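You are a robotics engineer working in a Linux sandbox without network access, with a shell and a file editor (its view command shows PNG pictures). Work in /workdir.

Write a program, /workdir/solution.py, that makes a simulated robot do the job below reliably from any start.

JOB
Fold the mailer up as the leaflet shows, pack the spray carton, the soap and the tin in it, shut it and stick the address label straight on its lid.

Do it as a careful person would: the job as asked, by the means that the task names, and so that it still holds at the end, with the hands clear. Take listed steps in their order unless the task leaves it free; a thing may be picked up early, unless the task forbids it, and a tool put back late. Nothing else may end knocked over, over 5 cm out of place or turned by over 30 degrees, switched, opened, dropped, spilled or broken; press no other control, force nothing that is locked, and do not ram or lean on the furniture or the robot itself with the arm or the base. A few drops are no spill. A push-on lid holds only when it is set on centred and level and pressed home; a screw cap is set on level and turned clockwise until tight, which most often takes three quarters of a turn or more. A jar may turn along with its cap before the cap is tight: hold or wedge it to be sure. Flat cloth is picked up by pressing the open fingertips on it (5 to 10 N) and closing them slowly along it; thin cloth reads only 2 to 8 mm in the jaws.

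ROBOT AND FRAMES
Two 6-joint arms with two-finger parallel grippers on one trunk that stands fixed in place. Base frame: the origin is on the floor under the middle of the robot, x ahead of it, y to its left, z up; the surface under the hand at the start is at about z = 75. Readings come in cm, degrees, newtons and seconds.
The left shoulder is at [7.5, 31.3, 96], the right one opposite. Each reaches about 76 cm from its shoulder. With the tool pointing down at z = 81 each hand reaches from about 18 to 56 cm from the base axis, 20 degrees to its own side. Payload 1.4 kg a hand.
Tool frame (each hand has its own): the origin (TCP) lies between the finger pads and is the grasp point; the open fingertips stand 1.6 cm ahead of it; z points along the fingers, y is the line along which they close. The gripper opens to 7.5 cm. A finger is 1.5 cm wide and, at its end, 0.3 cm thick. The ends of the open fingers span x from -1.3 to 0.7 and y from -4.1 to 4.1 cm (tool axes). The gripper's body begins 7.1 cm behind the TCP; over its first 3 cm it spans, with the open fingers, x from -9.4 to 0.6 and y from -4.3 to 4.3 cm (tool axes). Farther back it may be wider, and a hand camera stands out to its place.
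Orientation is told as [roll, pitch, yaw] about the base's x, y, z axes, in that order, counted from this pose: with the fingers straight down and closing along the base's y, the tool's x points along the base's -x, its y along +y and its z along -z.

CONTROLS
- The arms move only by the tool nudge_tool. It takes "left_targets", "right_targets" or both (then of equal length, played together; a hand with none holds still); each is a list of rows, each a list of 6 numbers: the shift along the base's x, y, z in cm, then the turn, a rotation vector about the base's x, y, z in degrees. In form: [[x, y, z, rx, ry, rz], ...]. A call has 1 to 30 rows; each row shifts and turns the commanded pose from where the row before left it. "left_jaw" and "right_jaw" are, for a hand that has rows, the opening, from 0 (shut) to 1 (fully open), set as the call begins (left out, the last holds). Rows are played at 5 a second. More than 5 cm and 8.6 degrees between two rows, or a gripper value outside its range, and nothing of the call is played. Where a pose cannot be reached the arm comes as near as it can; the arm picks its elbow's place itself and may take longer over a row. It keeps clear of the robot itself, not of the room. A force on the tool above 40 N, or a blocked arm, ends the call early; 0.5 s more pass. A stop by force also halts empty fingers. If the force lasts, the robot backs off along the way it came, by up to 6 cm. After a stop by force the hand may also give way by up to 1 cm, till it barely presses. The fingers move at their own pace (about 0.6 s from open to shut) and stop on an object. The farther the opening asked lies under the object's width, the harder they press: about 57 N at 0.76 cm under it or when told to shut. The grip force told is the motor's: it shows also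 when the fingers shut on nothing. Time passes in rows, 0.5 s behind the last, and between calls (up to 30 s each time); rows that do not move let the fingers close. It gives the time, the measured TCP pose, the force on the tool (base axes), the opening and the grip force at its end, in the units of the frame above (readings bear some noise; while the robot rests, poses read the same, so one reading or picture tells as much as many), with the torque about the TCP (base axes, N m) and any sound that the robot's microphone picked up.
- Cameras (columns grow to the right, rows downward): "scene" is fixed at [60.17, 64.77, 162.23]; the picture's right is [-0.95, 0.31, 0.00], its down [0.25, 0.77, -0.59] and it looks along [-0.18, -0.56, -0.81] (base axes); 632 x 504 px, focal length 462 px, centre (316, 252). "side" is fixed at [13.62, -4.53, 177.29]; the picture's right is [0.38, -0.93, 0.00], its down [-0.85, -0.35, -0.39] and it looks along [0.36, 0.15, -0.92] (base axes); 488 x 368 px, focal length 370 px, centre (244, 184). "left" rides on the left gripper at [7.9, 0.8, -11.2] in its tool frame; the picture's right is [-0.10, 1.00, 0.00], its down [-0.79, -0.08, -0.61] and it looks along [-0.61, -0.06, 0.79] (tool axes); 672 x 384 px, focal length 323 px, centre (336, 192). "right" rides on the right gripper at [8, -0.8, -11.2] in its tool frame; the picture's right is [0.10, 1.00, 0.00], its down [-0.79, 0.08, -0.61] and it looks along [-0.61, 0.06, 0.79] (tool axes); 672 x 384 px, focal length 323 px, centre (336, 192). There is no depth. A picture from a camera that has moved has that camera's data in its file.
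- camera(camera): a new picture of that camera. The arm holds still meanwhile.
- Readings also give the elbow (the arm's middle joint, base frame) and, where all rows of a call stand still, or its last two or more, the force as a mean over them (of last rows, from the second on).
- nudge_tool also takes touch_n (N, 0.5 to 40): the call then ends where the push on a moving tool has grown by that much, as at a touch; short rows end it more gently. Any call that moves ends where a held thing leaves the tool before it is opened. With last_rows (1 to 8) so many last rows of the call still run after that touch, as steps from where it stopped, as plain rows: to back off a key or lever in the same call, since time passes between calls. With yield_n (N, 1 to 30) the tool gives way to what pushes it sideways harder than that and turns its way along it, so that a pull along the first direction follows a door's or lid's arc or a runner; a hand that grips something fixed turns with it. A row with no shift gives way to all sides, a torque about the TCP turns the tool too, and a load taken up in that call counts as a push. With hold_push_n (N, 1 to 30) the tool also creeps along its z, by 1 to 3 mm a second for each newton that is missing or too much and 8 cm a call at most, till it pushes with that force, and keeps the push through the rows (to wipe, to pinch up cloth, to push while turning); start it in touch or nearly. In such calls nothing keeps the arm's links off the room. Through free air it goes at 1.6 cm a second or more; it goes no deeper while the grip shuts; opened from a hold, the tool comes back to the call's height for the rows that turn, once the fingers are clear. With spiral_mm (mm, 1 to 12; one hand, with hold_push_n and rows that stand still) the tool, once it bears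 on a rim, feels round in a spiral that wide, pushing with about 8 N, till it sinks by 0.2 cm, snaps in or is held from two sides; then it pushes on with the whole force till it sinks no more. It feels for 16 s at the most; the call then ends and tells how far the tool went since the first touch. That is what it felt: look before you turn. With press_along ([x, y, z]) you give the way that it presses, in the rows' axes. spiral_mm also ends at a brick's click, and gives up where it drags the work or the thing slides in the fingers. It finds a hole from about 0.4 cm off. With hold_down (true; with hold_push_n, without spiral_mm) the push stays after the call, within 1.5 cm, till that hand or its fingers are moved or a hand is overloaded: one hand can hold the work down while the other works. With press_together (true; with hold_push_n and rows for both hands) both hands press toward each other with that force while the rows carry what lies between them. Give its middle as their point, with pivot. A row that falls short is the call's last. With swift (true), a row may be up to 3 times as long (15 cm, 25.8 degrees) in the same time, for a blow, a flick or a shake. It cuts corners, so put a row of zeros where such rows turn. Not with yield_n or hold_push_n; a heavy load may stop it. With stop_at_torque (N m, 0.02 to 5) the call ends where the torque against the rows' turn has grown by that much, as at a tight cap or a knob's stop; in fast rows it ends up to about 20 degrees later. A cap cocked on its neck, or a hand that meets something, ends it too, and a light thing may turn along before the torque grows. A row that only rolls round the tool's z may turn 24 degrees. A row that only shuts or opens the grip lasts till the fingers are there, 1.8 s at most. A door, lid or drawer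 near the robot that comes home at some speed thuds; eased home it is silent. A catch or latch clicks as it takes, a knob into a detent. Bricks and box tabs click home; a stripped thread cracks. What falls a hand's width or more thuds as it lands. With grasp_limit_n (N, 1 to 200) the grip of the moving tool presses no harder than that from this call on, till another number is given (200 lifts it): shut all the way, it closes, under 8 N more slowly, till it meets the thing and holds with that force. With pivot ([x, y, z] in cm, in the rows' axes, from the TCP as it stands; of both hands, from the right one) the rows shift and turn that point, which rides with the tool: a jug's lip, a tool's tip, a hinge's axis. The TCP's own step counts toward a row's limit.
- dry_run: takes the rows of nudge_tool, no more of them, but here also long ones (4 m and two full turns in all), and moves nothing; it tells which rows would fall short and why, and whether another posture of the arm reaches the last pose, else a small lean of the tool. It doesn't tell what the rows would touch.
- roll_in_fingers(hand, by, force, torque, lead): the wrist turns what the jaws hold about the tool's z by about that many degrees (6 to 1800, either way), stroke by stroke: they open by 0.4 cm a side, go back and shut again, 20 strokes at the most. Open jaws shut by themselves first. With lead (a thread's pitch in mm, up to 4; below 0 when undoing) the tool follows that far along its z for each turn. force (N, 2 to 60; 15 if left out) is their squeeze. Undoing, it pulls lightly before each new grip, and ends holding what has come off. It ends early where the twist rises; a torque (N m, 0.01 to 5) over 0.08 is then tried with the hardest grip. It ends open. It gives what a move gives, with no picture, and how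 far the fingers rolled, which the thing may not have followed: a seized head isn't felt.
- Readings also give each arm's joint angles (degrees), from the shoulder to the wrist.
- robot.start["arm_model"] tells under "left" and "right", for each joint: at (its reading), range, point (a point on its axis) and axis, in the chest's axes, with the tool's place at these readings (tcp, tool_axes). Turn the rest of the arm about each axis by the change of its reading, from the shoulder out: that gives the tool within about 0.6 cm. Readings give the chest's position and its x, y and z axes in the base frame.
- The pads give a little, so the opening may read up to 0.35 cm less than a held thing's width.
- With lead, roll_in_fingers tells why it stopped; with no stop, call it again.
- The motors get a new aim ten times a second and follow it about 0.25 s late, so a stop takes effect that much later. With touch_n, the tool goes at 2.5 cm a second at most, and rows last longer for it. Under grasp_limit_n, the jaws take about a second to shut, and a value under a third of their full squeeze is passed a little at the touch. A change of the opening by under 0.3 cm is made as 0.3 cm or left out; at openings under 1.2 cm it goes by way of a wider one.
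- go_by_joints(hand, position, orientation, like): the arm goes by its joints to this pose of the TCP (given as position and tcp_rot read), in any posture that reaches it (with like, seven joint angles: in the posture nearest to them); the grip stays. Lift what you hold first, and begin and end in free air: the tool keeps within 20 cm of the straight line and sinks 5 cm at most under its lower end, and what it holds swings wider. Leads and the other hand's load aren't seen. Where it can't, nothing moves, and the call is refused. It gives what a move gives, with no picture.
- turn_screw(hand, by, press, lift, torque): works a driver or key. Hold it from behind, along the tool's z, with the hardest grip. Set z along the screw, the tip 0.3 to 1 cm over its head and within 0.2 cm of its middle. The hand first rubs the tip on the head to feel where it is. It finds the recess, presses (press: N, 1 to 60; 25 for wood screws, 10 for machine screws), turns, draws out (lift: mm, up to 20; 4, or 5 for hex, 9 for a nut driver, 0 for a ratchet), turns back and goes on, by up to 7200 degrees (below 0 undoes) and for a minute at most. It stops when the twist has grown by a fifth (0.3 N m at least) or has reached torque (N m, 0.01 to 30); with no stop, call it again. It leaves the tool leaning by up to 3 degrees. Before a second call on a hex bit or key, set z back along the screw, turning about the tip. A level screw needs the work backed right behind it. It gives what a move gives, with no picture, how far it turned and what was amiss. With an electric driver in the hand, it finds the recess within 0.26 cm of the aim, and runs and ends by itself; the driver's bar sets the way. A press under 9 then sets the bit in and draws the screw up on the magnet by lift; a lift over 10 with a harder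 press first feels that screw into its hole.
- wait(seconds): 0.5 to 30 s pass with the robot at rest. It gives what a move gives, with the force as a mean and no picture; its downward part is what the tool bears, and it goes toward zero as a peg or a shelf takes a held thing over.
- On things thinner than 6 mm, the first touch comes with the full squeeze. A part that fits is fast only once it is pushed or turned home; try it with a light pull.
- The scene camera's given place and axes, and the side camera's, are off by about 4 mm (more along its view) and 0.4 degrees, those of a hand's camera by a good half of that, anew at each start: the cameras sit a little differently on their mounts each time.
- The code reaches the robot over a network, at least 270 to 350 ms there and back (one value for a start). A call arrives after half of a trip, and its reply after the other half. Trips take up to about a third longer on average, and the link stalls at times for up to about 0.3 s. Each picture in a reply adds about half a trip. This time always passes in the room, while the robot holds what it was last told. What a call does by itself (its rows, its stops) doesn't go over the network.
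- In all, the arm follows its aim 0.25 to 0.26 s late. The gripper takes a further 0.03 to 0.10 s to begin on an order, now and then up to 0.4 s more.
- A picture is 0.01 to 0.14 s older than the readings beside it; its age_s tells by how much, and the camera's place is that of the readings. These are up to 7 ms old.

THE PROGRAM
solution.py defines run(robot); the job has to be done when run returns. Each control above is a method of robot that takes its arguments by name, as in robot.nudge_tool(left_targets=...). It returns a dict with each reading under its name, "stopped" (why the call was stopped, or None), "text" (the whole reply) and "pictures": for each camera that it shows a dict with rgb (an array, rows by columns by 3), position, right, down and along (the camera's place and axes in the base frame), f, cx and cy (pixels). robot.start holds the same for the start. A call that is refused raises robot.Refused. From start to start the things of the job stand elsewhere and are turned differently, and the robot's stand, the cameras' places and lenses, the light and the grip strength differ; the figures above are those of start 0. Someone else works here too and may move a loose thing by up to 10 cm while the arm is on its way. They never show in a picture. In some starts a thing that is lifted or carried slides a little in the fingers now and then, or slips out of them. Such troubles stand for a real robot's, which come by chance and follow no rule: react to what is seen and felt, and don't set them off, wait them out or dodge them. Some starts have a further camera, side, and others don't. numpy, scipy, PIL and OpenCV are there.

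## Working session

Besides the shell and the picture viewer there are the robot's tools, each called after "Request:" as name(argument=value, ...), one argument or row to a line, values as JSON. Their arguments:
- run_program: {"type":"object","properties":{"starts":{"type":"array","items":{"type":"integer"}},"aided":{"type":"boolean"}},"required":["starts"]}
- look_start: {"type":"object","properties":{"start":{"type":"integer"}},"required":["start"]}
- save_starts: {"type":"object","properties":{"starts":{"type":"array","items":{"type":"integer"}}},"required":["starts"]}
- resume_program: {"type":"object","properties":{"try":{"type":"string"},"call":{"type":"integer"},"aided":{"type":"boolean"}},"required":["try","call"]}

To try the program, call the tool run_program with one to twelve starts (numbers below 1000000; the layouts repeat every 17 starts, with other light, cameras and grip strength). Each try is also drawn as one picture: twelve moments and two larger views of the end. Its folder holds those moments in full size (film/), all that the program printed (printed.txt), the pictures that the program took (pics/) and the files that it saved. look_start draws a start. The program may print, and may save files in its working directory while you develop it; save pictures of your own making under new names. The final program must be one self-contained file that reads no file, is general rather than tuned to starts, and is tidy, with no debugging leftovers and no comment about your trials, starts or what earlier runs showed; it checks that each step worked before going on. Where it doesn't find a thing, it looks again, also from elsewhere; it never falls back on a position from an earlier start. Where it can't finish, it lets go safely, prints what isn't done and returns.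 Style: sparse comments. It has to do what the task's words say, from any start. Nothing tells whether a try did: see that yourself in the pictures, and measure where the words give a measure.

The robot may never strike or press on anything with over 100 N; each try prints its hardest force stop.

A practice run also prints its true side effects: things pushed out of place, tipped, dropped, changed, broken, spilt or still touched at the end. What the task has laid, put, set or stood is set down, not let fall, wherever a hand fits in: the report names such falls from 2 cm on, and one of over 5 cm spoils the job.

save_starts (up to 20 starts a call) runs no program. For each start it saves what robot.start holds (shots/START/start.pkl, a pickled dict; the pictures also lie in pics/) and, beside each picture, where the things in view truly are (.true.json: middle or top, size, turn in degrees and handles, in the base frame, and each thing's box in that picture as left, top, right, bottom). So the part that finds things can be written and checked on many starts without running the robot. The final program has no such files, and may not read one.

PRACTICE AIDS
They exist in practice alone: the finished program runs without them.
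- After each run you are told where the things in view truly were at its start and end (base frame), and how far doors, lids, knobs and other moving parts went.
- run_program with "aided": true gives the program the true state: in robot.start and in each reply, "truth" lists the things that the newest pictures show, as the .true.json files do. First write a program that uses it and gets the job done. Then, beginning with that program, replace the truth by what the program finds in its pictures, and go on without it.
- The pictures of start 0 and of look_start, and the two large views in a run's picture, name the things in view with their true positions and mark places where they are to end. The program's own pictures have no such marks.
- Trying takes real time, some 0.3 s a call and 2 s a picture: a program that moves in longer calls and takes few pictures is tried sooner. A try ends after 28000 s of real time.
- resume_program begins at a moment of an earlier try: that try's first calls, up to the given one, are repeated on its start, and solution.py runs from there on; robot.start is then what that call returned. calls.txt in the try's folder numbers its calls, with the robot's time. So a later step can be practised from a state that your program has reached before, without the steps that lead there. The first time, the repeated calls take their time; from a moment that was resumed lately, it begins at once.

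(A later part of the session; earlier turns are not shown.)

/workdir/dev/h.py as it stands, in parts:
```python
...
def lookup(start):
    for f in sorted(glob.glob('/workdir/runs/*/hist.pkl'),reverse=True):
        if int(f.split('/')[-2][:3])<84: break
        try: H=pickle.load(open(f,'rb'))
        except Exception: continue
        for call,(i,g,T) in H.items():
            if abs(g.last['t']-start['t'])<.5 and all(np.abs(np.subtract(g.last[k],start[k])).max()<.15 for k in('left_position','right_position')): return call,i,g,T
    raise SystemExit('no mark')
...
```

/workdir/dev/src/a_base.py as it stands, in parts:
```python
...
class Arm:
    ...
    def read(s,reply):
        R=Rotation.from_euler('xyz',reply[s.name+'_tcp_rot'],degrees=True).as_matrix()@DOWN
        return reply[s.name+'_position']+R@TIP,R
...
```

```bash
cd /workdir; python3 - <<'E'
p='dev/h.py'; t=open(p).read()
t=t.replace("if abs(g.last['t']-start['t'])<.5 and all(np.abs(np.subtract(g.last[k],start[k])).max()<.15","if abs(g.last['t']-start['t'])<8 and all(np.abs(np.subtract(g.last[k],start[k])).max()<.06")
open(p,'w').write(t)
E
f=$(grep -l "#129 l" runs/06*/o.txt | head -1); grep -A9 "== roll" $f | sed 's/  */ /g' | cut -c1-150; f=$(grep -l "#137 l \[ *-0.5 *11.4" runs/06*/o.txt runs/07*/o.txt | head -1); grep -A10 "== roll \[1" $f | sed 's/  */ /g' | cut -c1-150;  python3 dev/o.py 86 35 260:275 v | cut -c1-190
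```

```text
== roll [-1] after call 112
#114 r [ -0.5 -11.4 11.1] e [ 0.1 -0.6 -0. ] F [-1 -4 0] g 0.0 | @=(38.1, 5.9, 75.1, 6, 0) lfea=102 riwa=48 rowa=45 rwto=25
#115 r [ -0.5 -12.8 9.6] e [0.4 0.2 0.6] F [-1 0 3] g 7.48 | riwa=44 rowa=67 rwto=22
#116 r [-0.5 -8.3 6.6] e [0.2 0.2 0.1] F [ 1 -1 2] g 7.48 | riwa=76 rowa=89 rwto=26
#117 r [-0.5 -7.8 5.2] e [0.1 0.3 0.1] F [-5 -3 4] g 5.8 | riwa=101 rowa=86 rwto=25
#118 r [-0.5 -7.9 4.3] e [0.1 0.7 0. ] F [-2 -2 2] g 4.61 | rfea=92 riwa=114 rowa=87 rwto=23
#119 r [ 2.7 -8.2 3.6] e [-0.3 0.9 -0.1] F [2 2 2] g 3.8 | lbea=86 rfea=90 riwa=128 rowa=89 rwto=21
#120 r [ 2.7 -9.5 3.2] e [-0. 1.2 0.2] F [0 4 0] g 1.94 | rbea=90 riwa=129 rowa=90 rwto=37
#121 grip r 1.62 5.7 riwa=127 rwto=43
#122 r [ 2.7 -9.5 2.2] e [-0.9 0.5 -0.8] F [-2 4 27] g 0.9 | riwa=119 rwto=60
--
== roll [1] after call 127
#129 l [-0.5 11.4 11.1] e [ 0. 0.3 -0.1] F [-3 4 0] g 0.0 | @=(38.2, 5.9, 75.2, 6, 0) bwa=82 liwa=52 lowa=54 lwto=14 riwa=109 rwto=71
#130 l [-0.5 12.8 9.6] e [0.5 0. 0.4] F [-1 -1 2] g 7.51 | liwa=42 lowa=74 lwto=10
#131 l [-0.5 8.3 6.6] e [ 0.2 0.4 -0.1] F [-1 3 3] g 7.51 | @=(38.1, 5.9, 75.2, 6, 0) lbea=93 liwa=70 lowa=91 lwto=16
#132 l [-0.5 7.8 5.2] e [ 0. -0. -0.] F [-1 3 0] g 5.8 | liwa=95 lwto=14 riwa=110
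#133 l [-0.5 7.9 4.3] e [-0.1 0.1 -0.1] F [-3 3 3] g 4.61 | @=(38.1, 5.8, 75.2, 6, 0) liwa=114 lowa=90 lwto=13 rwto=70
#134 l [2.7 8.2 3.6] e [-0.9 0.1 -0.5] F [-1 0 2] g 3.83 | @=(38.3, 5.8, 75.2, 5, 0) lbea=89 lfea=93 liwa=131 lowa=89 lwto=11 rwto=71
#135 l [2.7 9.5 3.2] e [-0.6 -0.5 -0.2] F [ 0 -3 -1] g 2.41 | @=(38.3, 5.7, 75.2, 5, 0) lbea=90 lfea=92 liwa=132 lowa=90 lwto=25 riwa=109
#136 grip l 2.09 4.7 lfea=91 liwa=129 lwto=32
 !! 137 ["left hand out of reach, approached as far as the arm can: row 9 (row 9: the arm would meet the robot's body; short by 1.1 cm and 2.0 degrees
== roll [1] after call 135
#137 l [-0.5 11.4 11.1] e [ 0. 0.2 -0.3] F [-3 2 -1] g 0.0 | @=(42.2, 6.2, 75.1, 7, 0) liwa=40 lowa=63 lwto=11
#138 l [-0.5 12.8 9.6] e [0.4 0. 0.1] F [0 0 2] g 7.51 | liwa=34 lowa=80 lwto=8
#139 l [-0.5 8.3 6.6] e [ 0.1 0.4 -0.5] F [-2 3 3] g 7.51 | lbea=93 liwa=54 lowa=90 lwto=36
#140 l [-0.5 7.8 5.2] e [ 0.1 -0. -0.3] F [-1 1 2] g 5.8 | liwa=61 lwto=50
#141 l [-0.5 7.9 4.3] e [ 0.1 0.1 -0.2] F [-3 2 3] g 4.61 | liwa=70 lwto=58
#142 l [3. 8.2 3.6] e [-0.9 0.3 -0.9] F [ 1 -2 1] g 3.83 | @=(42.3, 6.2, 75.1, 7, 0) lbea=90 lfea=91 liwa=88 lowa=88 lwto=59
#143 l [3. 9.5 3.2] e [-0.3 0.3 -0.4] F [ 2 -4 1] g 0.96 | lfea=90 liwa=118 lowa=90 lwto=61
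#144 grip l 0.93 8.0 @=(42.3, 6.2, 75.2, 7, 0)
#145 l [3. 9.5 1.8] e [ 0.1 0.3 -0.1] F [-3 0 9] g 0.96 | @=(42.3, 6.2, 75.1, 7, 0) liwa=116 lwto=64
 [90.3, 63.9, 115.9] [9.19 0.35] 87.7 86.5 3.9
### 086_start35
#260 L148 r [3 -8.2 3.6] e [-1 0.9 0.4] F [-3 0 8] g 3.85 | @=(42.4, 2.8, 7, 0) front=91 lbear=108 lfear=99 rbear=91 rfear=102 rinn=120 rtop=17
#261 L149 r [3 -9.5 3.2] e [-0.8 2 0.8] F [-3 4 4] g 3.54 | rbear=90 rfear=100 rinn=119 rtop=20
#262 grip r 3.54 6.1
#263 L156 r [3 -9.5 1.8] e [-0.4 2.1 1.7] F [-9 -2 16] g 3.56 | @=(42.5, 2.9, 7, 0) lbear=109 rbear=89 rfear=99 rinn=117 rtop=25
#264 L158 r [3 -9.5 3.5] e [-0.3 2.1 0.2] F [0 3 -2] g 3.59 | rinn=115 rtop=27
#265 grip r 2.9 49.0 lbear=110 rbear=90 rfear=97 rinn=119 rtop=29
#266 L158 r [3 -9.5 3.5] e [-0.6 1.4 -0.3] F [-1 6 14] g 2.33 | back=72 lbear=109 rfear=94 rinn=118 rtop=38
#267 L159 r [3 -9.5 3.5] e [-1.1 1.3 -0.9] F [-3 6 22] g 2.13 | rtop=40
#268 grip r 2.11 44.5 rfear=93 rtop=41
#269 grip r 1.94 45.7 front=90 rinn=119 rtop=42
#270 grip r 1.91 44.2 rfear=92 rinn=118 rtop=43
#271 grip r 1.89 43.0 rtop=44
#272 grip r 1.87 42.9 back=73
#273 grip r 1.87 42.1 lbear=110
#274 L158 r [3 -9.5 3.5] e [-0.2 1.3 0.1] F [0 1 -2] g 1.83 | back=74 front=89 rtop=45
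#275 grip r 1.83 39.6
```

```bash
cd /workdir; ls; wc -l dev/src/*.py; cat dev/src/a_base.py
```

```text
dev
pics
runs
shots
solution.py
start0
  117 dev/src/a_base.py
  297 dev/src/b_see.py
   69 dev/src/c_rig.py
   96 dev/src/d_look.py
  103 dev/src/d_move.py
  183 dev/src/e_fold.py
   43 dev/src/e_pack.py
   62 dev/src/f_shut.py
   36 dev/src/g_label.py
    5 dev/src/h_job.py
 1011 total
"""Fold a mailer, pack three things in it, shut it and stick the address label on.

Lengths are in cm, angles in degrees, forces in N. Moves are given in the mailer's frame:
u away from the robot, v to the left, z up from the table. A side is 1 (left) or -1 (right).
"""
import copy
import re
import cv2
import numpy as np
from scipy.spatial.transform import Rotation

TABLE=75.
X,Y,Z=np.eye(3)
ZERO=np.zeros(3)
SIDES=(1,-1)
HAND={1:'left',-1:'right'}
DOWN=np.diag([-1.,1,-1])
TIP=np.array([.1,0,1.6])
JOINTS=[0,1,3,4,5,6]
STIFFNESS=np.array([75,80,80,13,10.5,10])
PLAY=np.array([.22,.03,.08,.05,.05,0])

class Failed(Exception):
    """A step did not work."""

class Unreachable(Failed):
    """A pose is beyond the arm."""

def vec(*a): return np.array(a,float)
def norm(v): return float(np.linalg.norm(v))
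def unit(v): return np.asarray(v,float)/(norm(v)+1e-9)
def sind(a): return np.sin(np.radians(a))
def cosd(a): return np.cos(np.radians(a))
def heading(v): return float(np.degrees(np.arctan2(v[1],v[0])))
def wrap(a,period=360): return (a+period/2)%period-period/2
def spin(axis,angle):
    x,y,z=axis; K=np.array([[0,-z,y],[z,0,-x],[-y,x,0]])
    return np.eye(3)+sind(angle)*K+(1-cosd(angle))*K@K
def rz(angle): return spin(Z,angle)
def rotvec(R): return Rotation.from_matrix(R).as_rotvec(degrees=True)
def rotmat(v): return spin(unit(v),norm(v))
def tool(yaw,du=0,dv=0):
    """Fingers down, turned by yaw, their tips leaning toward +u by du and toward +v by dv."""
    a,b=spin(Y,-du),spin(X,dv)
    return (a@b if abs(sind(yaw))>.7 else b@a)@rz(yaw)@DOWN

class Arm:
    """Kinematics at the fingertips, allowing for joint offsets, friction and compliance."""
    def __init__(s,start,name):
        m=start['arm_model'][name]; chest=vec(*start['chest position'])
        side=1 if name=='left' else -1; s.name,s.lean,s.middle=name,vec(.2*side,-.9,0),vec(38,15*side,85)
        s.at=np.array(m['at'])[JOINTS]; s.limits=np.array(m['range'],float)[JOINTS]
        s.points=np.array(m['point'])[JOINTS]+chest; s.axes=[unit(m['axis'][j]) for j in JOINTS]
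        s.R=Rotation.from_matrix(np.array(m['tool_axes']).T).as_matrix(); s.tip=m['tcp']+chest+s.R@TIP
        s.bias=np.zeros(17); s.contact=ZERO; s.sync(start)
    def fk(s,q,true=True):
        """Fingertips, tool axes, and the joints' points and axes: as they truly lie, or as they are read."""
        R,t,points,axes=np.eye(3),ZERO,[],[]
        if true:
            R=rotmat(vec(*s.bias[9:11],0)+s.lean); t=s.bias[6:9]+s.middle-R@s.middle; q=q+s.bias[:6]
        for point,axis,angle in zip(s.points,s.axes,q-s.at):
            points.append(R@point+t); axes.append(R@axis)
            Q=spin(axis,angle); t=R@(point-Q@point)+t; R=R@Q
        return R@s.tip+t,R@s.R,np.array(points),np.array(axes)
    def ik(s,p,R,q,margin=2,true=True):
        for _ in range(30):
            p0,R0,points,axes=s.fk(q,true)
            e=np.r_[p-p0,15*np.radians(rotvec(R@R0.T))]
            if norm(e)<.005: break
            J=np.vstack([np.cross(axes,p0-points).T,15*axes.T])
            d=np.degrees(np.linalg.solve(J.T@J+.3*np.eye(6),J.T@e))
            q=np.clip(q+d*min(1,20/np.abs(d).max()),s.limits[:,0]+margin,s.limits[:,1]-margin)
        return q,norm(e)
    def solve(s,p,R):
        q,error=s.ik(p,R,s.q)
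        if error>.15 or q[2]<36: raise Unreachable(f'the {s.name} hand cannot reach {p.round()}')
        return q
    def read(s,reply):
        R=Rotation.from_euler('xyz',reply[s.name+'_tcp_rot'],degrees=True).as_matrix()@DOWN
        return reply[s.name+'_position']+R@TIP,R
    def motors(s,reply): return s.ik(*s.read(reply),np.array(reply[s.name+'_joint angles'])[JOINTS],-3,False)[0]
    def joints(s,reply):
        q=s.motors(reply)
        return q-PLAY*np.tanh((s.sent-q)/.2)
    def sync(s,reply):
        """Start afresh from where the arm is, as the robot does after a stop."""
        s.command=s.read(reply); s.q=s.sent=s.motors(reply)
        s.goal=s.fk(s.q)[:2]; s.lag=np.zeros(6); s.trim=s.force=ZERO
    def plan(s,way,step,turn):
        poses=[]; (p0,R0),F0=s.goal,s.force
        for p,R,F in way:
            r=rotvec(R@R0.T); n=int(max(norm(p-p0)/step,norm(r)/turn,norm(F-F0)/3)-1e-6)+1
            poses+=[(p0+(p-p0)*k/n,rotmat(r*k/n)@R0,F0+(F-F0)*k/n) for k in range(1,n+1)]
            p0,R0,F0=p,R,F
        return poses
    def row(s,p,R,F):
        """The row that brings the fingertips to p, R while they push with F."""
        q=s.solve(p,R); points,axes=s.fk(q)[2:]
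        band=vec(.36,.45+.016*norm((points[3]-points[1])[:2]),.38,.5,.42,.42)+PLAY
        s.lag=np.clip(s.lag+10*(q-s.q),-band,band); s.q,s.goal,s.force=q,(p,R),F
        load=np.cross(axes,p-points)@F+np.cross(axes,R@s.contact)@Z*F[2]
        s.sent=q+s.lag+np.degrees(load/100/STIFFNESS)
        p,R=s.fk(s.sent,False)[:2]; p0,R0=s.command; tcp=p0-R0@TIP
        d=np.r_[p+s.trim-R@TIP-tcp,rotvec(R@R0.T)]; d/=max(1,norm(d[:3])/4.9,norm(d[3:])/8.5)
        R=rotmat(d[3:])@R0; s.command=(tcp+d[:3]+R@TIP,R)
        return d.tolist()

def hand_parts(gap):
    """Corners of the convex parts of a hand in its own axes, from the fingertips."""
    def block(xs,ys,depth): return [(x-.1,y,-depth) for x in xs for y in ys]
    def finger(side,sections): return [p for d,x in sections for p in block((-x,.6),(side*gap/2,side*(gap/2+.17+.32*min(d,7.7))),d)]
    parts=[finger(side,sections) for side in SIDES for sections in (((0,.4),(4,3.3)),((4,3.3),(6,5.4)),((6,5.4),(7.7,9.4),(8.7,9.4)))]
    parts.append([p for d in (8.7,11.5) for p in block((-9.4,.6),(-4.3,4.3),d)])
    parts.append([(-4.5+r*cosd(a),r*sind(a),-d) for d,r in ((11.5,3),(24,3.7)) for a in range(0,360,45)])
    parts.append([p for d in (13.2,14.6) for p in block((-2,8),(-.7,.7),d)])
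    parts.append([p for d in (12.3,15.6) for p in block((7.1,10.3),(-2.2,2.2),d)])
    return [np.array(part) for part in parts]
```

```bash
cd /workdir; cat dev/src/b_see.py
```

```text
WOOD,TEAL=(165,138,105),(50,110,115)
def mirrored(half): return half+[(u,-v) for u,v in half[::-1]]
def cut_pattern():
    """Each panel of the flat mailer: its parent, a point and the axis of its crease, its outline."""
    cut={'base':(None,(0,0),Z,mirrored([(-5.64,9.83),(5.64,9.83)])),
         'front':('base',(-5.64,0),Y,mirrored([(-11.45,0.01),(-11.7,.7),(-12.5,1.1),(-12.5,9.48),(-5.64,9.48)])),
         'back':('base',(5.64,0),-Y,mirrored([(5.64,9.48),(12.53,9.48)])),
         'lid':('back',(12.53,0),-Y,mirrored([(12.53,8.7),(23.5,8.7)])),
         'tuck':('lid',(23.5,0),-Y,mirrored([(23.5,8.3),(28,8.2),(29.2,7.6),(29.65,6.4)]))}
    ear=[(5.9,9.48),(5.9,14.3),(6.3,14.6),(10.8,14.6),(12.15,12.1),(12.3,9.48)]
    wing=[(12.8,8.7),(13.05,10.2),(14.05,11.85),(15.55,13.35),(17.3,14.6),(20.6,14.6),(22.7,8.7)]
    for side in SIDES:
        for name,parent,outline in (('front ear','front',[(-u,v) for u,v in ear]),('back ear','back',ear),('wing','lid',wing),
                ('outer','base',[(-5.78,9.83),(-5.78,16.73),(5.78,16.73),(5.78,9.83)]),
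                ('top',('outer',side),[(-5.4,16.73),(-5.4,17.41),(5.4,17.41),(5.4,16.73)]),
                ('inner',('top',side),[(-5.4,17.41),(-5.1,24),(5.1,24),(5.4,17.41)])):
            cut[name,side]=(parent,(0,side*outline[0][1]),side*X,[(u,side*v) for u,v in outline])
    return cut
CUT=cut_pattern()

def flat(outline): return np.c_[np.array(outline,float),np.zeros(len(outline))]
def rectangle(length,width): return flat(mirrored([(-length/2,width/2),(length/2,width/2)]))
def circle(radius): return flat([(radius*cosd(a),radius*sind(a)) for a in range(0,360,20)])
def rim_points(corners,spacing):
    """Points along a polygon's sides, and the sides' directions."""
    points,tangents=[],[]
    for a,b in zip(corners,np.roll(corners,-1,0)):
        n=int(norm(b-a)/spacing+.5)
        points+=[a+(b-a)*(k+.5)/n for k in range(n)]; tangents+=[unit(b-a)]*n
    return np.array(points),np.array(tangents)
def twist(axis,point): return np.radians(np.r_[axis,np.cross(point,axis)])
def slide(axis): return np.r_[ZERO,axis]

class Body:
    """A thing made of flat faces, with the figures (place, turn, crease angles) that pose it."""
    skin=0
    def __init__(s,**pose): s.pose=dict(dict(x=0.,y=0.,z=0.,yaw=0.,pitch=0.,roll=0.),**pose)
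    def __getitem__(s,key): return s.pose.get(key,0.)
    def posed(s,changes):
        other=copy.copy(s); other.pose={**s.pose,**changes}
        return other
    def origin(s): return vec(s['x'],s['y'],TABLE+s['z'])
    def axes(s): return rz(s['yaw'])@spin(Y,s['pitch'])@spin(X,s['roll'])
    def freedoms(s):
        c,R=s.origin(),s.axes()
        return dict(x=slide(X),y=slide(Y),z=slide(Z),yaw=twist(Z,c),pitch=twist(rz(s['yaw'])@Y,c),roll=twist(R@X,c))
    def faces(s):
        c,R,freedoms=s.origin(),s.axes(),s.freedoms()
        return [(corners,R,c,freedoms) for corners in s.shape]

class Mailer(Body):
    skin=.15
    def panels(s):
        placed={}
        for name,(parent,at,axis,outline) in CUT.items():
            if parent is None: R,t,freedoms=s.axes(),s.origin()+.15*Z,s.freedoms()
            else:
                _,R,t,freedoms=placed[parent]; p,Q=vec(*at,0),spin(axis,s[name])
                freedoms={**freedoms,name:twist(R@axis,t+R@p)}; R,t=R@Q,t+R@(p-Q@p)
            placed[name]=(flat(outline),R,t,freedoms)
        return placed
    def faces(s): return list(s.panels().values())
    def surface(s,spacing):
        points=[]
        for corners,R,t,_ in s.faces():
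            low,high=corners.min(0),corners.max(0)
            us,vs=[np.linspace(low[i],high[i],2*int((high[i]-low[i])/spacing+1)+1)[1::2] for i in (0,1)]
            points+=[t+R@vec(u,v,0) for u in us for v in vs if cv2.pointPolygonTest(corners[:,:2].astype('f4'),(u,v),False)>0]
        return np.array(points)
    @staticmethod
    def contrast(view): return view.teal
    @staticmethod
    def is_edge(inside,outside): return (tealness(inside)>.24)&(tealness(outside)<.2)

def prism(outline,height):
    top=outline+height*Z
    return [top]+[np.array([a,b,b-height*Z,a-height*Z]) for a,b in zip(top,np.roll(top,-1,0))]

class Carton(Body):
    name,side,size='spray carton',1,(10.5,3.4,1.8); shape=prism(rectangle(*size[:2]),size[2])
    looks=[(rectangle(10.5,3.4),(205,203,197))]; turns=range(0,180,12)
    @staticmethod
    def contrast(view): return -100*np.abs(warmth(view.rgb))
    @staticmethod
    def is_edge(inside,outside): return (np.abs(warmth(inside))<np.abs(warmth(outside))-.08)&(inside.mean(-1)>50)

class Soap(Body):
    name,side,size='soap',-1,(7,4.6,1.7); shape=prism(rectangle(*size[:2]),size[2])
    looks=[(rectangle(7,4.6),(195,145,165)),(rectangle(4.4,2.6),(200,185,175))]; turns=range(0,180,15)
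    @staticmethod
    def contrast(view): return 200*pinkness(view.rgb)
    @staticmethod
    def is_edge(inside,outside): return (pinkness(inside)>.04)&(pinkness(inside)>pinkness(outside)+.04)

class Tin(Body):
    name,side,size='tin',1,(4.6,4.6,1.6); shape=[circle(1.85)+1.6*Z]
    looks=[(circle(2.3),(150,120,55)),(circle(1.85),(65,80,65))]; turns=[0]
    @staticmethod
    def contrast(view): return view.rgb[...,2]-view.rgb[...,0]
    @staticmethod
    def is_edge(inside,outside): return warmth(outside)>warmth(inside)+.15

class Label(Body):
    """Its x runs from the end that overhangs the feeder to the end that sticks on it."""
    name,side,size='address label',-1,(8,6,7.55); shape=[rectangle(8,6)+7.55*Z]
    looks=[(rectangle(12,11.8)+4.3*X,(65,70,82)),(rectangle(8,6),(205,205,208))]; turns=range(-72,73,9)
    @staticmethod
    def contrast(view): return view.rgb[...,2].copy()
    @staticmethod
    def is_edge(inside,outside): return (inside[...,2]>1.1*outside[...,2])&(np.abs(warmth(inside))<.25)
GOODS=(Carton,Tin,Soap)

def pinkness(rgb): return (rgb[...,::2].mean(-1)-rgb[...,1])/(rgb.mean(-1)+10)
def tealness(rgb): return (rgb[...,1:].min(-1)-rgb[...,0])/(rgb[...,1:].max(-1)+10)
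def warmth(rgb): return (rgb[...,0]-rgb[...,2])/(rgb.mean(-1)+10)
def sample(image,at):
    return cv2.remap(image,at[...,0].astype('f4'),at[...,1].astype('f4'),cv2.INTER_LINEAR,borderMode=cv2.BORDER_REPLICATE)

class View:
    """A picture and the pose of its camera, corrected by the calibration and by its own small error."""
    def __init__(s,name,picture,rig):
        s.name,s.arm,s.bias=name,rig.arms.get(name),rig.bias[name]
        s.focal,s.centre=picture['f'],vec(picture['cx'],picture['cy'])-.5
        s.given=vec(*picture['position']),Rotation.from_matrix(np.array([picture[k] for k in ('right','down','along')]).T).as_matrix()
        s.slack=np.repeat([.1,.15],3)*(1+norm(s.arm.force)/10) if s.arm else np.repeat([.05,.03],3)
        s.error=np.zeros(6); s.size=picture['rgb'].shape[:2]
        s.stance={h:(arm,arm.joints(rig.last),rig.gap(h)) for h,arm in rig.arms.items()}
        if s.arm:
            p,R=s.arm.read(rig.last); s.given=R.T@(s.given[0]-p),R.T@s.given[1]
        s.rgb=cv2.GaussianBlur(picture['rgb'].astype('f4'),(0,0),.7)
        s.teal=s.rgb@np.float32([-1,.5,.5]); s.place(); s.mask_robot()
    def place(s):
        mount=s.bias[-6:]+s.error
        if s.arm:
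            p,R,points,axes=s.arm.fk(s.stance[s.name][1]); offset,turned=s.given
            s.freedoms=[twist(axis,point) for axis,point in zip(axes,points)]
            s.freedoms+=[slide(X),slide(Y),slide(Z),twist(X,s.arm.middle),twist(Y,s.arm.middle)]
        else:
            (p,R),offset,turned=s.given,ZERO,np.eye(3); s.freedoms=[]
        s.freedoms+=[slide(axis) for axis in R.T]+[twist(axis,p+R@offset) for axis in R.T]
        s.position,s.R=p+R@(offset+mount[:3]),R@rotmat(mount[3:])@turned
    def project(s,points):
        d=(points-s.position)@s.R
        return s.centre+s.focal*d[...,:2]/np.maximum(d[...,2:],.5),d[...,2]
    def polygon(s,corners,pairs=None):
        """Pixels of a polygon's corners, cut off where it passes behind the camera."""
        depth=s.project(corners)[1]-1.5; kept=[]
        for i,j in pairs or zip(range(len(corners)),np.roll(range(len(corners)),-1)):
            if depth[i]>0: kept.append(corners[i])
            if depth[i]*depth[j]<0: kept.append(corners[i]+(corners[j]-corners[i])*depth[i]/(depth[i]-depth[j]))
        return np.int32(np.round(8*s.project(np.array(kept))[0])) if kept else None
    def mask_robot(s):
        s.robot=np.zeros(s.size,'u1'); cube=np.array([(x,y,z) for x in SIDES for y in SIDES for z in SIDES])
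        for h,(arm,q,gap) in s.stance.items():
            p,R,points,_=arm.fk(q)
            parts=[p+part@R.T for part in hand_parts(gap)]
            if h==s.name: parts=parts[:7]
            else: parts+=[np.vstack([points[i]+3.4*cube,points[i+1]+3.4*cube]) for i in range(5)]
            for part in parts:
                n=len(part); outline=s.polygon(part,[(i,j) for i in range(n) for j in range(n)] if s.project(part)[1].min()<1.5 else None)
                if outline is not None: cv2.fillConvexPoly(s.robot,cv2.convexHull(outline),1,shift=3)
        s.robot=cv2.dilate(s.robot,np.ones((13,13) if s.arm else (7,7),'u1'))
        s.robot[:3]=s.robot[-3:]=s.robot[:,:3]=s.robot[:,-3:]=1
        teal=tealness(s.rgb); plain=(warmth(s.rgb)>.2)|(s.rgb.mean(-1)>120)
        s.evidence=np.float32(teal>.3)-np.float32(plain&(teal<.12)&(s.robot==0))
        s.evidence[:3]=s.evidence[-3:]=s.evidence[:,:3]=s.evidence[:,-3:]=0
    def lookup(s,image,points):
        pixels,depth=s.project(points)
        column,line=[np.clip(np.round(pixels[...,i]),0,s.size[1-i]-1).astype(int)*(depth>1.5) for i in (0,1)]
        return image[line,column]
    def facing(s,body):
        return [(corners,R,t+body.skin*R[:,2]*np.sign((s.position-t)@R[:,2]),freedoms) for corners,R,t,freedoms in body.faces()]
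    def silhouette(s,body):
        mask=np.zeros(s.size,'u1')
        for corners,R,t,_ in s.facing(body):
            outline=s.polygon(t+corners@R.T)
            if outline is not None: cv2.fillPoly(mask,[outline],1,shift=3)
        return mask
    def agreement(s,mailer):
        """The area, in square cm, of the mailer's outline that is teal, less the area that plainly is not."""
        return float(s.evidence[s.silhouette(mailer)>0].sum())*(max(norm(mailer.origin()-s.position),25)/s.focal)**2
    def edges(s,body,reach,keys):
        """How far the body's outline lies from the edges in the picture, and how that changes with each figure."""
        mask=s.silhouette(body); points,tangents,motions=[],[],[]
        for corners,R,t,freedoms in s.facing(body):
            p,d=rim_points(corners,.4); points.append(t+p@R.T); tangents.append(d@R.T)
            motions+=[[freedoms.get(k,np.zeros(6)) for k in keys]]*len(p)
        points,tangents=np.vstack(points),np.vstack(tangents)
        at,depth=s.project(points); along=s.project(points+.05*tangents)[0]-at
        length=np.linalg.norm(along,axis=1)+1e-9; normal=along[:,::-1]*[1,-1]/length[:,None]
        scale=s.focal/np.maximum(depth,1); margin=np.maximum(2.2,.45*scale)[:,None]
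        across=sample(mask.astype('f4'),np.stack([at-margin*normal,at+margin*normal],1))@[1,-1]
        keep=(np.abs(across)>.8)&(s.lookup(s.robot,points)==0)&(depth>4)&(length>.015*scale)
        if keep.sum()<4: return None
        at,scale,normal,points=at[keep],scale[keep],normal[keep]*np.sign(across[keep,None]),points[keep]
        steps=np.linspace(-1,1,41); span=np.maximum(reach*scale,2.5); width=np.maximum(span/16,1.2)[:,None]
        def probe(image,distance): return sample(image,at[:,None]+distance[...,None]*normal[:,None])
        distance=span[:,None]*steps; contrast=body.contrast(s)
        drop=probe(contrast,distance-width)-probe(contrast,distance+width)
        valid=body.is_edge(probe(s.rgb,distance-width-1.5),probe(s.rgb,distance+width+1.5))&(probe(s.robot,distance+width+1.5)==0)
        score=drop*valid*(1-.4*np.abs(steps)); rows=np.arange(len(at)); best=score.argmax(1)
        found=(score[rows,best]>6)&(best>0)&(best<40)
        weight=np.maximum(drop-.7*drop[rows,best,None],0)*(np.abs(distance-distance[rows,best,None])<=2*width)
        miss=(weight*distance).sum(1)/(weight.sum(1)+1e-9)/scale
        gradient=np.c_[normal,-((at-s.centre)*normal).sum(1)/s.focal]@s.R.T
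        wrench=np.c_[np.cross(points,gradient),gradient]
        moves=np.einsum('ij,ikj->ik',wrench,np.array(motions).reshape(len(keep),len(keys),6)[keep])
        return found,miss,np.hypot(.15,1.2/scale),moves,-wrench@np.array(s.freedoms).T

def fit(body,views,spread,reaches=(1.5,1,.6,.4,.3),calibrate=False):
    """Match a body's outline to the pictures. spread says how far each free figure may be off.

    Gives the posed body; its doubt holds what is left of each spread, its support the matched points and their share.
    """
    keys=list(spread); n=len(keys); body=body.posed({}); start=vec(*[body[k] for k in keys])
    blocks=[(v.error,v.slack) for v in views]; shared={}
    if calibrate:
        for v in views:
            if v.name not in shared:
                shared[v.name]=len(blocks); blocks.append((v.bias,[.7,.7,.7,3,2,3]+[1.5,1,.6,.2,.25]+[.2]*3+[.2]*3 if v.arm else [.45]*3+[.35]*3))
    sigma=np.concatenate([list(spread.values())]+[b[1] for b in blocks]); ends=n+np.cumsum([0]+[len(b[0]) for b in blocks])
    for reach in reaches:
        terms=[]; tried=0
        for i,v in enumerate(views):
            seen=v.edges(body,reach,keys)
            if seen is None: continue
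            found,miss,noise,moves,camera=seen; J=np.zeros((len(miss),len(sigma))); tried+=len(miss)
            J[:,:n]=moves; J[:,ends[i]:ends[i+1]]=camera[:,-6:]
            if calibrate: J[:,ends[shared[v.name]]:ends[shared[v.name]+1]]=camera
            terms.append(np.c_[miss,noise,J][found])
        terms=np.vstack(terms or [np.zeros((0,2+len(sigma)))]); miss,noise,J=terms[:,0],terms[:,1],terms[:,2:]
        off=np.concatenate([vec(*[body[k] for k in keys])-start]+[b[0] for b in blocks]); change=np.zeros(len(sigma))
        for tolerance in (1,.5,.3,.2,.2):
            left=miss-J@change; weight=1/(noise**2*(1+(left/np.maximum(tolerance*reach,.5*noise))**2)**2)
            information=J.T@(J*weight[:,None])+np.diag(sigma**-2.)
            change=np.linalg.solve(information,J.T@(weight*miss)-off/sigma**2)
        body.pose.update({k:body[k]+d for k,d in zip(keys,change)})
        for (values,_),first in zip(blocks,ends): values+=change[first:first+len(values)]
        for v in views: v.place()
    body.doubt=dict(zip(keys,np.sqrt(np.diag(np.linalg.inv(information)))))
    matched=int((np.abs(left)<noise).sum()); body.support=matched,matched/max(tried,1)
    return body

def search(mailer,views,radius,turn,step=1.5):
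    """The place and turn, near the given ones, at which most of the mailer falls on teal."""
    shifts=np.arange(-radius,radius+.01,step); shifts=np.array([(x,y,0) for x in shifts for y in shifts]); best=(-1e9,)
    points=mailer.surface(2.2)-mailer.origin()
    for angle in np.arange(-turn,turn+.01,3*step):
        cloud=np.float32(mailer.origin()+points@rz(angle).T+shifts[:,None])
        score=sum(v.lookup(v.evidence,cloud).sum(1) for v in views); k=score.argmax()
        best=max(best,(score[k],*shifts[k,:2],angle))
    return mailer.posed(dict(x=mailer['x']+best[1],y=mailer['y']+best[2],yaw=mailer['yaw']+best[3]))

class Plan:
    """The pictures laid together as seen from straight above, at one height."""
    CORNER,CELL=vec(8,-64),.5
    GRID=CORNER[:,None,None]+CELL*np.mgrid[:160,:264]
    def __init__(s,views,height):
        x,y=s.GRID; points=np.dstack([x,y,0*x+TABLE+height])
        total,weights=np.zeros((*x.shape,3),'f4')+1e-9*np.float32(WOOD),np.zeros(x.shape,'f4')+1e-9
        for v in views:
            pixels,depth=v.project(points); ray=np.linalg.norm(points-v.position,axis=-1)
            weight=(v.lookup(v.robot,points)==0)*((v.position[2]-TABLE-height)/ray)**4/np.maximum(ray,25)**1.5
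            total+=weight[...,None]*sample(v.rgb,pixels); weights+=weight
        s.rgb=total/weights[...,None]; s.seen=weights>1e-6
    @classmethod
    def cell(cls,points): return np.int32(np.clip(np.round((points[...,:2]-cls.CORNER)/cls.CELL),0,[159,263]))
    @classmethod
    def raster(cls,blocks,margin=0):
        mask=np.zeros(cls.GRID.shape[1:],'u1')
        for R,c,half in blocks: cv2.fillPoly(mask,[cls.cell(c+rectangle(*2*(half[:2]+margin))@R.T)[:,::-1].copy()],1)
        return mask
    @classmethod
    def leeway(cls,thing,mask):
        """How far a thing would stay from the marked cells, for each place that it could be slid to."""
        outline=cls.raster(blocks_of(thing.posed(dict(x=18,y=-54))))[:41,:41]
        inside,outside=[cv2.distanceTransform(m,cv2.DIST_L2,5) for m in (mask,1-mask)]
        return cv2.erode(outside-inside,outline)*cls.CELL
    def spot(s,kind,near=None,radius=13,ground=WOOD):
        """The place that looks most like a kind of thing, and how much so."""
        def traits(rgb): return np.float32(np.dstack([np.log(rgb.mean(-1)+15),warmth(rgb),3*pinkness(rgb)]))
        image=traits(s.rgb); best=(-1,0,0,0); n=int((np.abs(kind.looks[0][0]).max()+1.5)/s.CELL)
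        x,y=s.GRID
        allowed=s.seen&(np.hypot(x-near[0],y-near[1])<radius if near is not None else (x>15)&(x<74))
        for yaw in kind.turns:
            model=np.zeros((8*n+4,8*n+4,3),'f4')+np.float32(ground); window=np.zeros(model.shape[:2],'u1')
            for outline,colour in kind.looks:
                corners=np.int32(8*(4*(outline@rz(yaw).T)[:,1::-1]/s.CELL+4*n+1.5))
                cv2.fillPoly(model,[corners],colour,shift=3); cv2.fillPoly(window,[corners],1,shift=3)
            model=traits(cv2.GaussianBlur(cv2.resize(model,(2*n+1,2*n+1),interpolation=cv2.INTER_AREA),(0,0),.6))
            window=cv2.dilate(window[2::4,2::4],np.ones((7,7),'u1')).astype('f4'); window/=window.sum()
            model-=(model*window[...,None]).sum((0,1))
            shared=sum(cv2.filter2D(image[...,c],-1,model[...,c]*window) for c in range(3))
            spread=cv2.filter2D((image**2).sum(-1),-1,window)-(cv2.filter2D(image,-1,window)**2).sum(-1)
            score=allowed*2*shared/(spread+((model**2).sum(-1)*window).sum()); k=np.unravel_index(score.argmax(),score.shape)
            best=max(best,(score[k],x[k],y[k],yaw))
        return kind(x=best[1],y=best[2],yaw=best[3]),best[0]
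```

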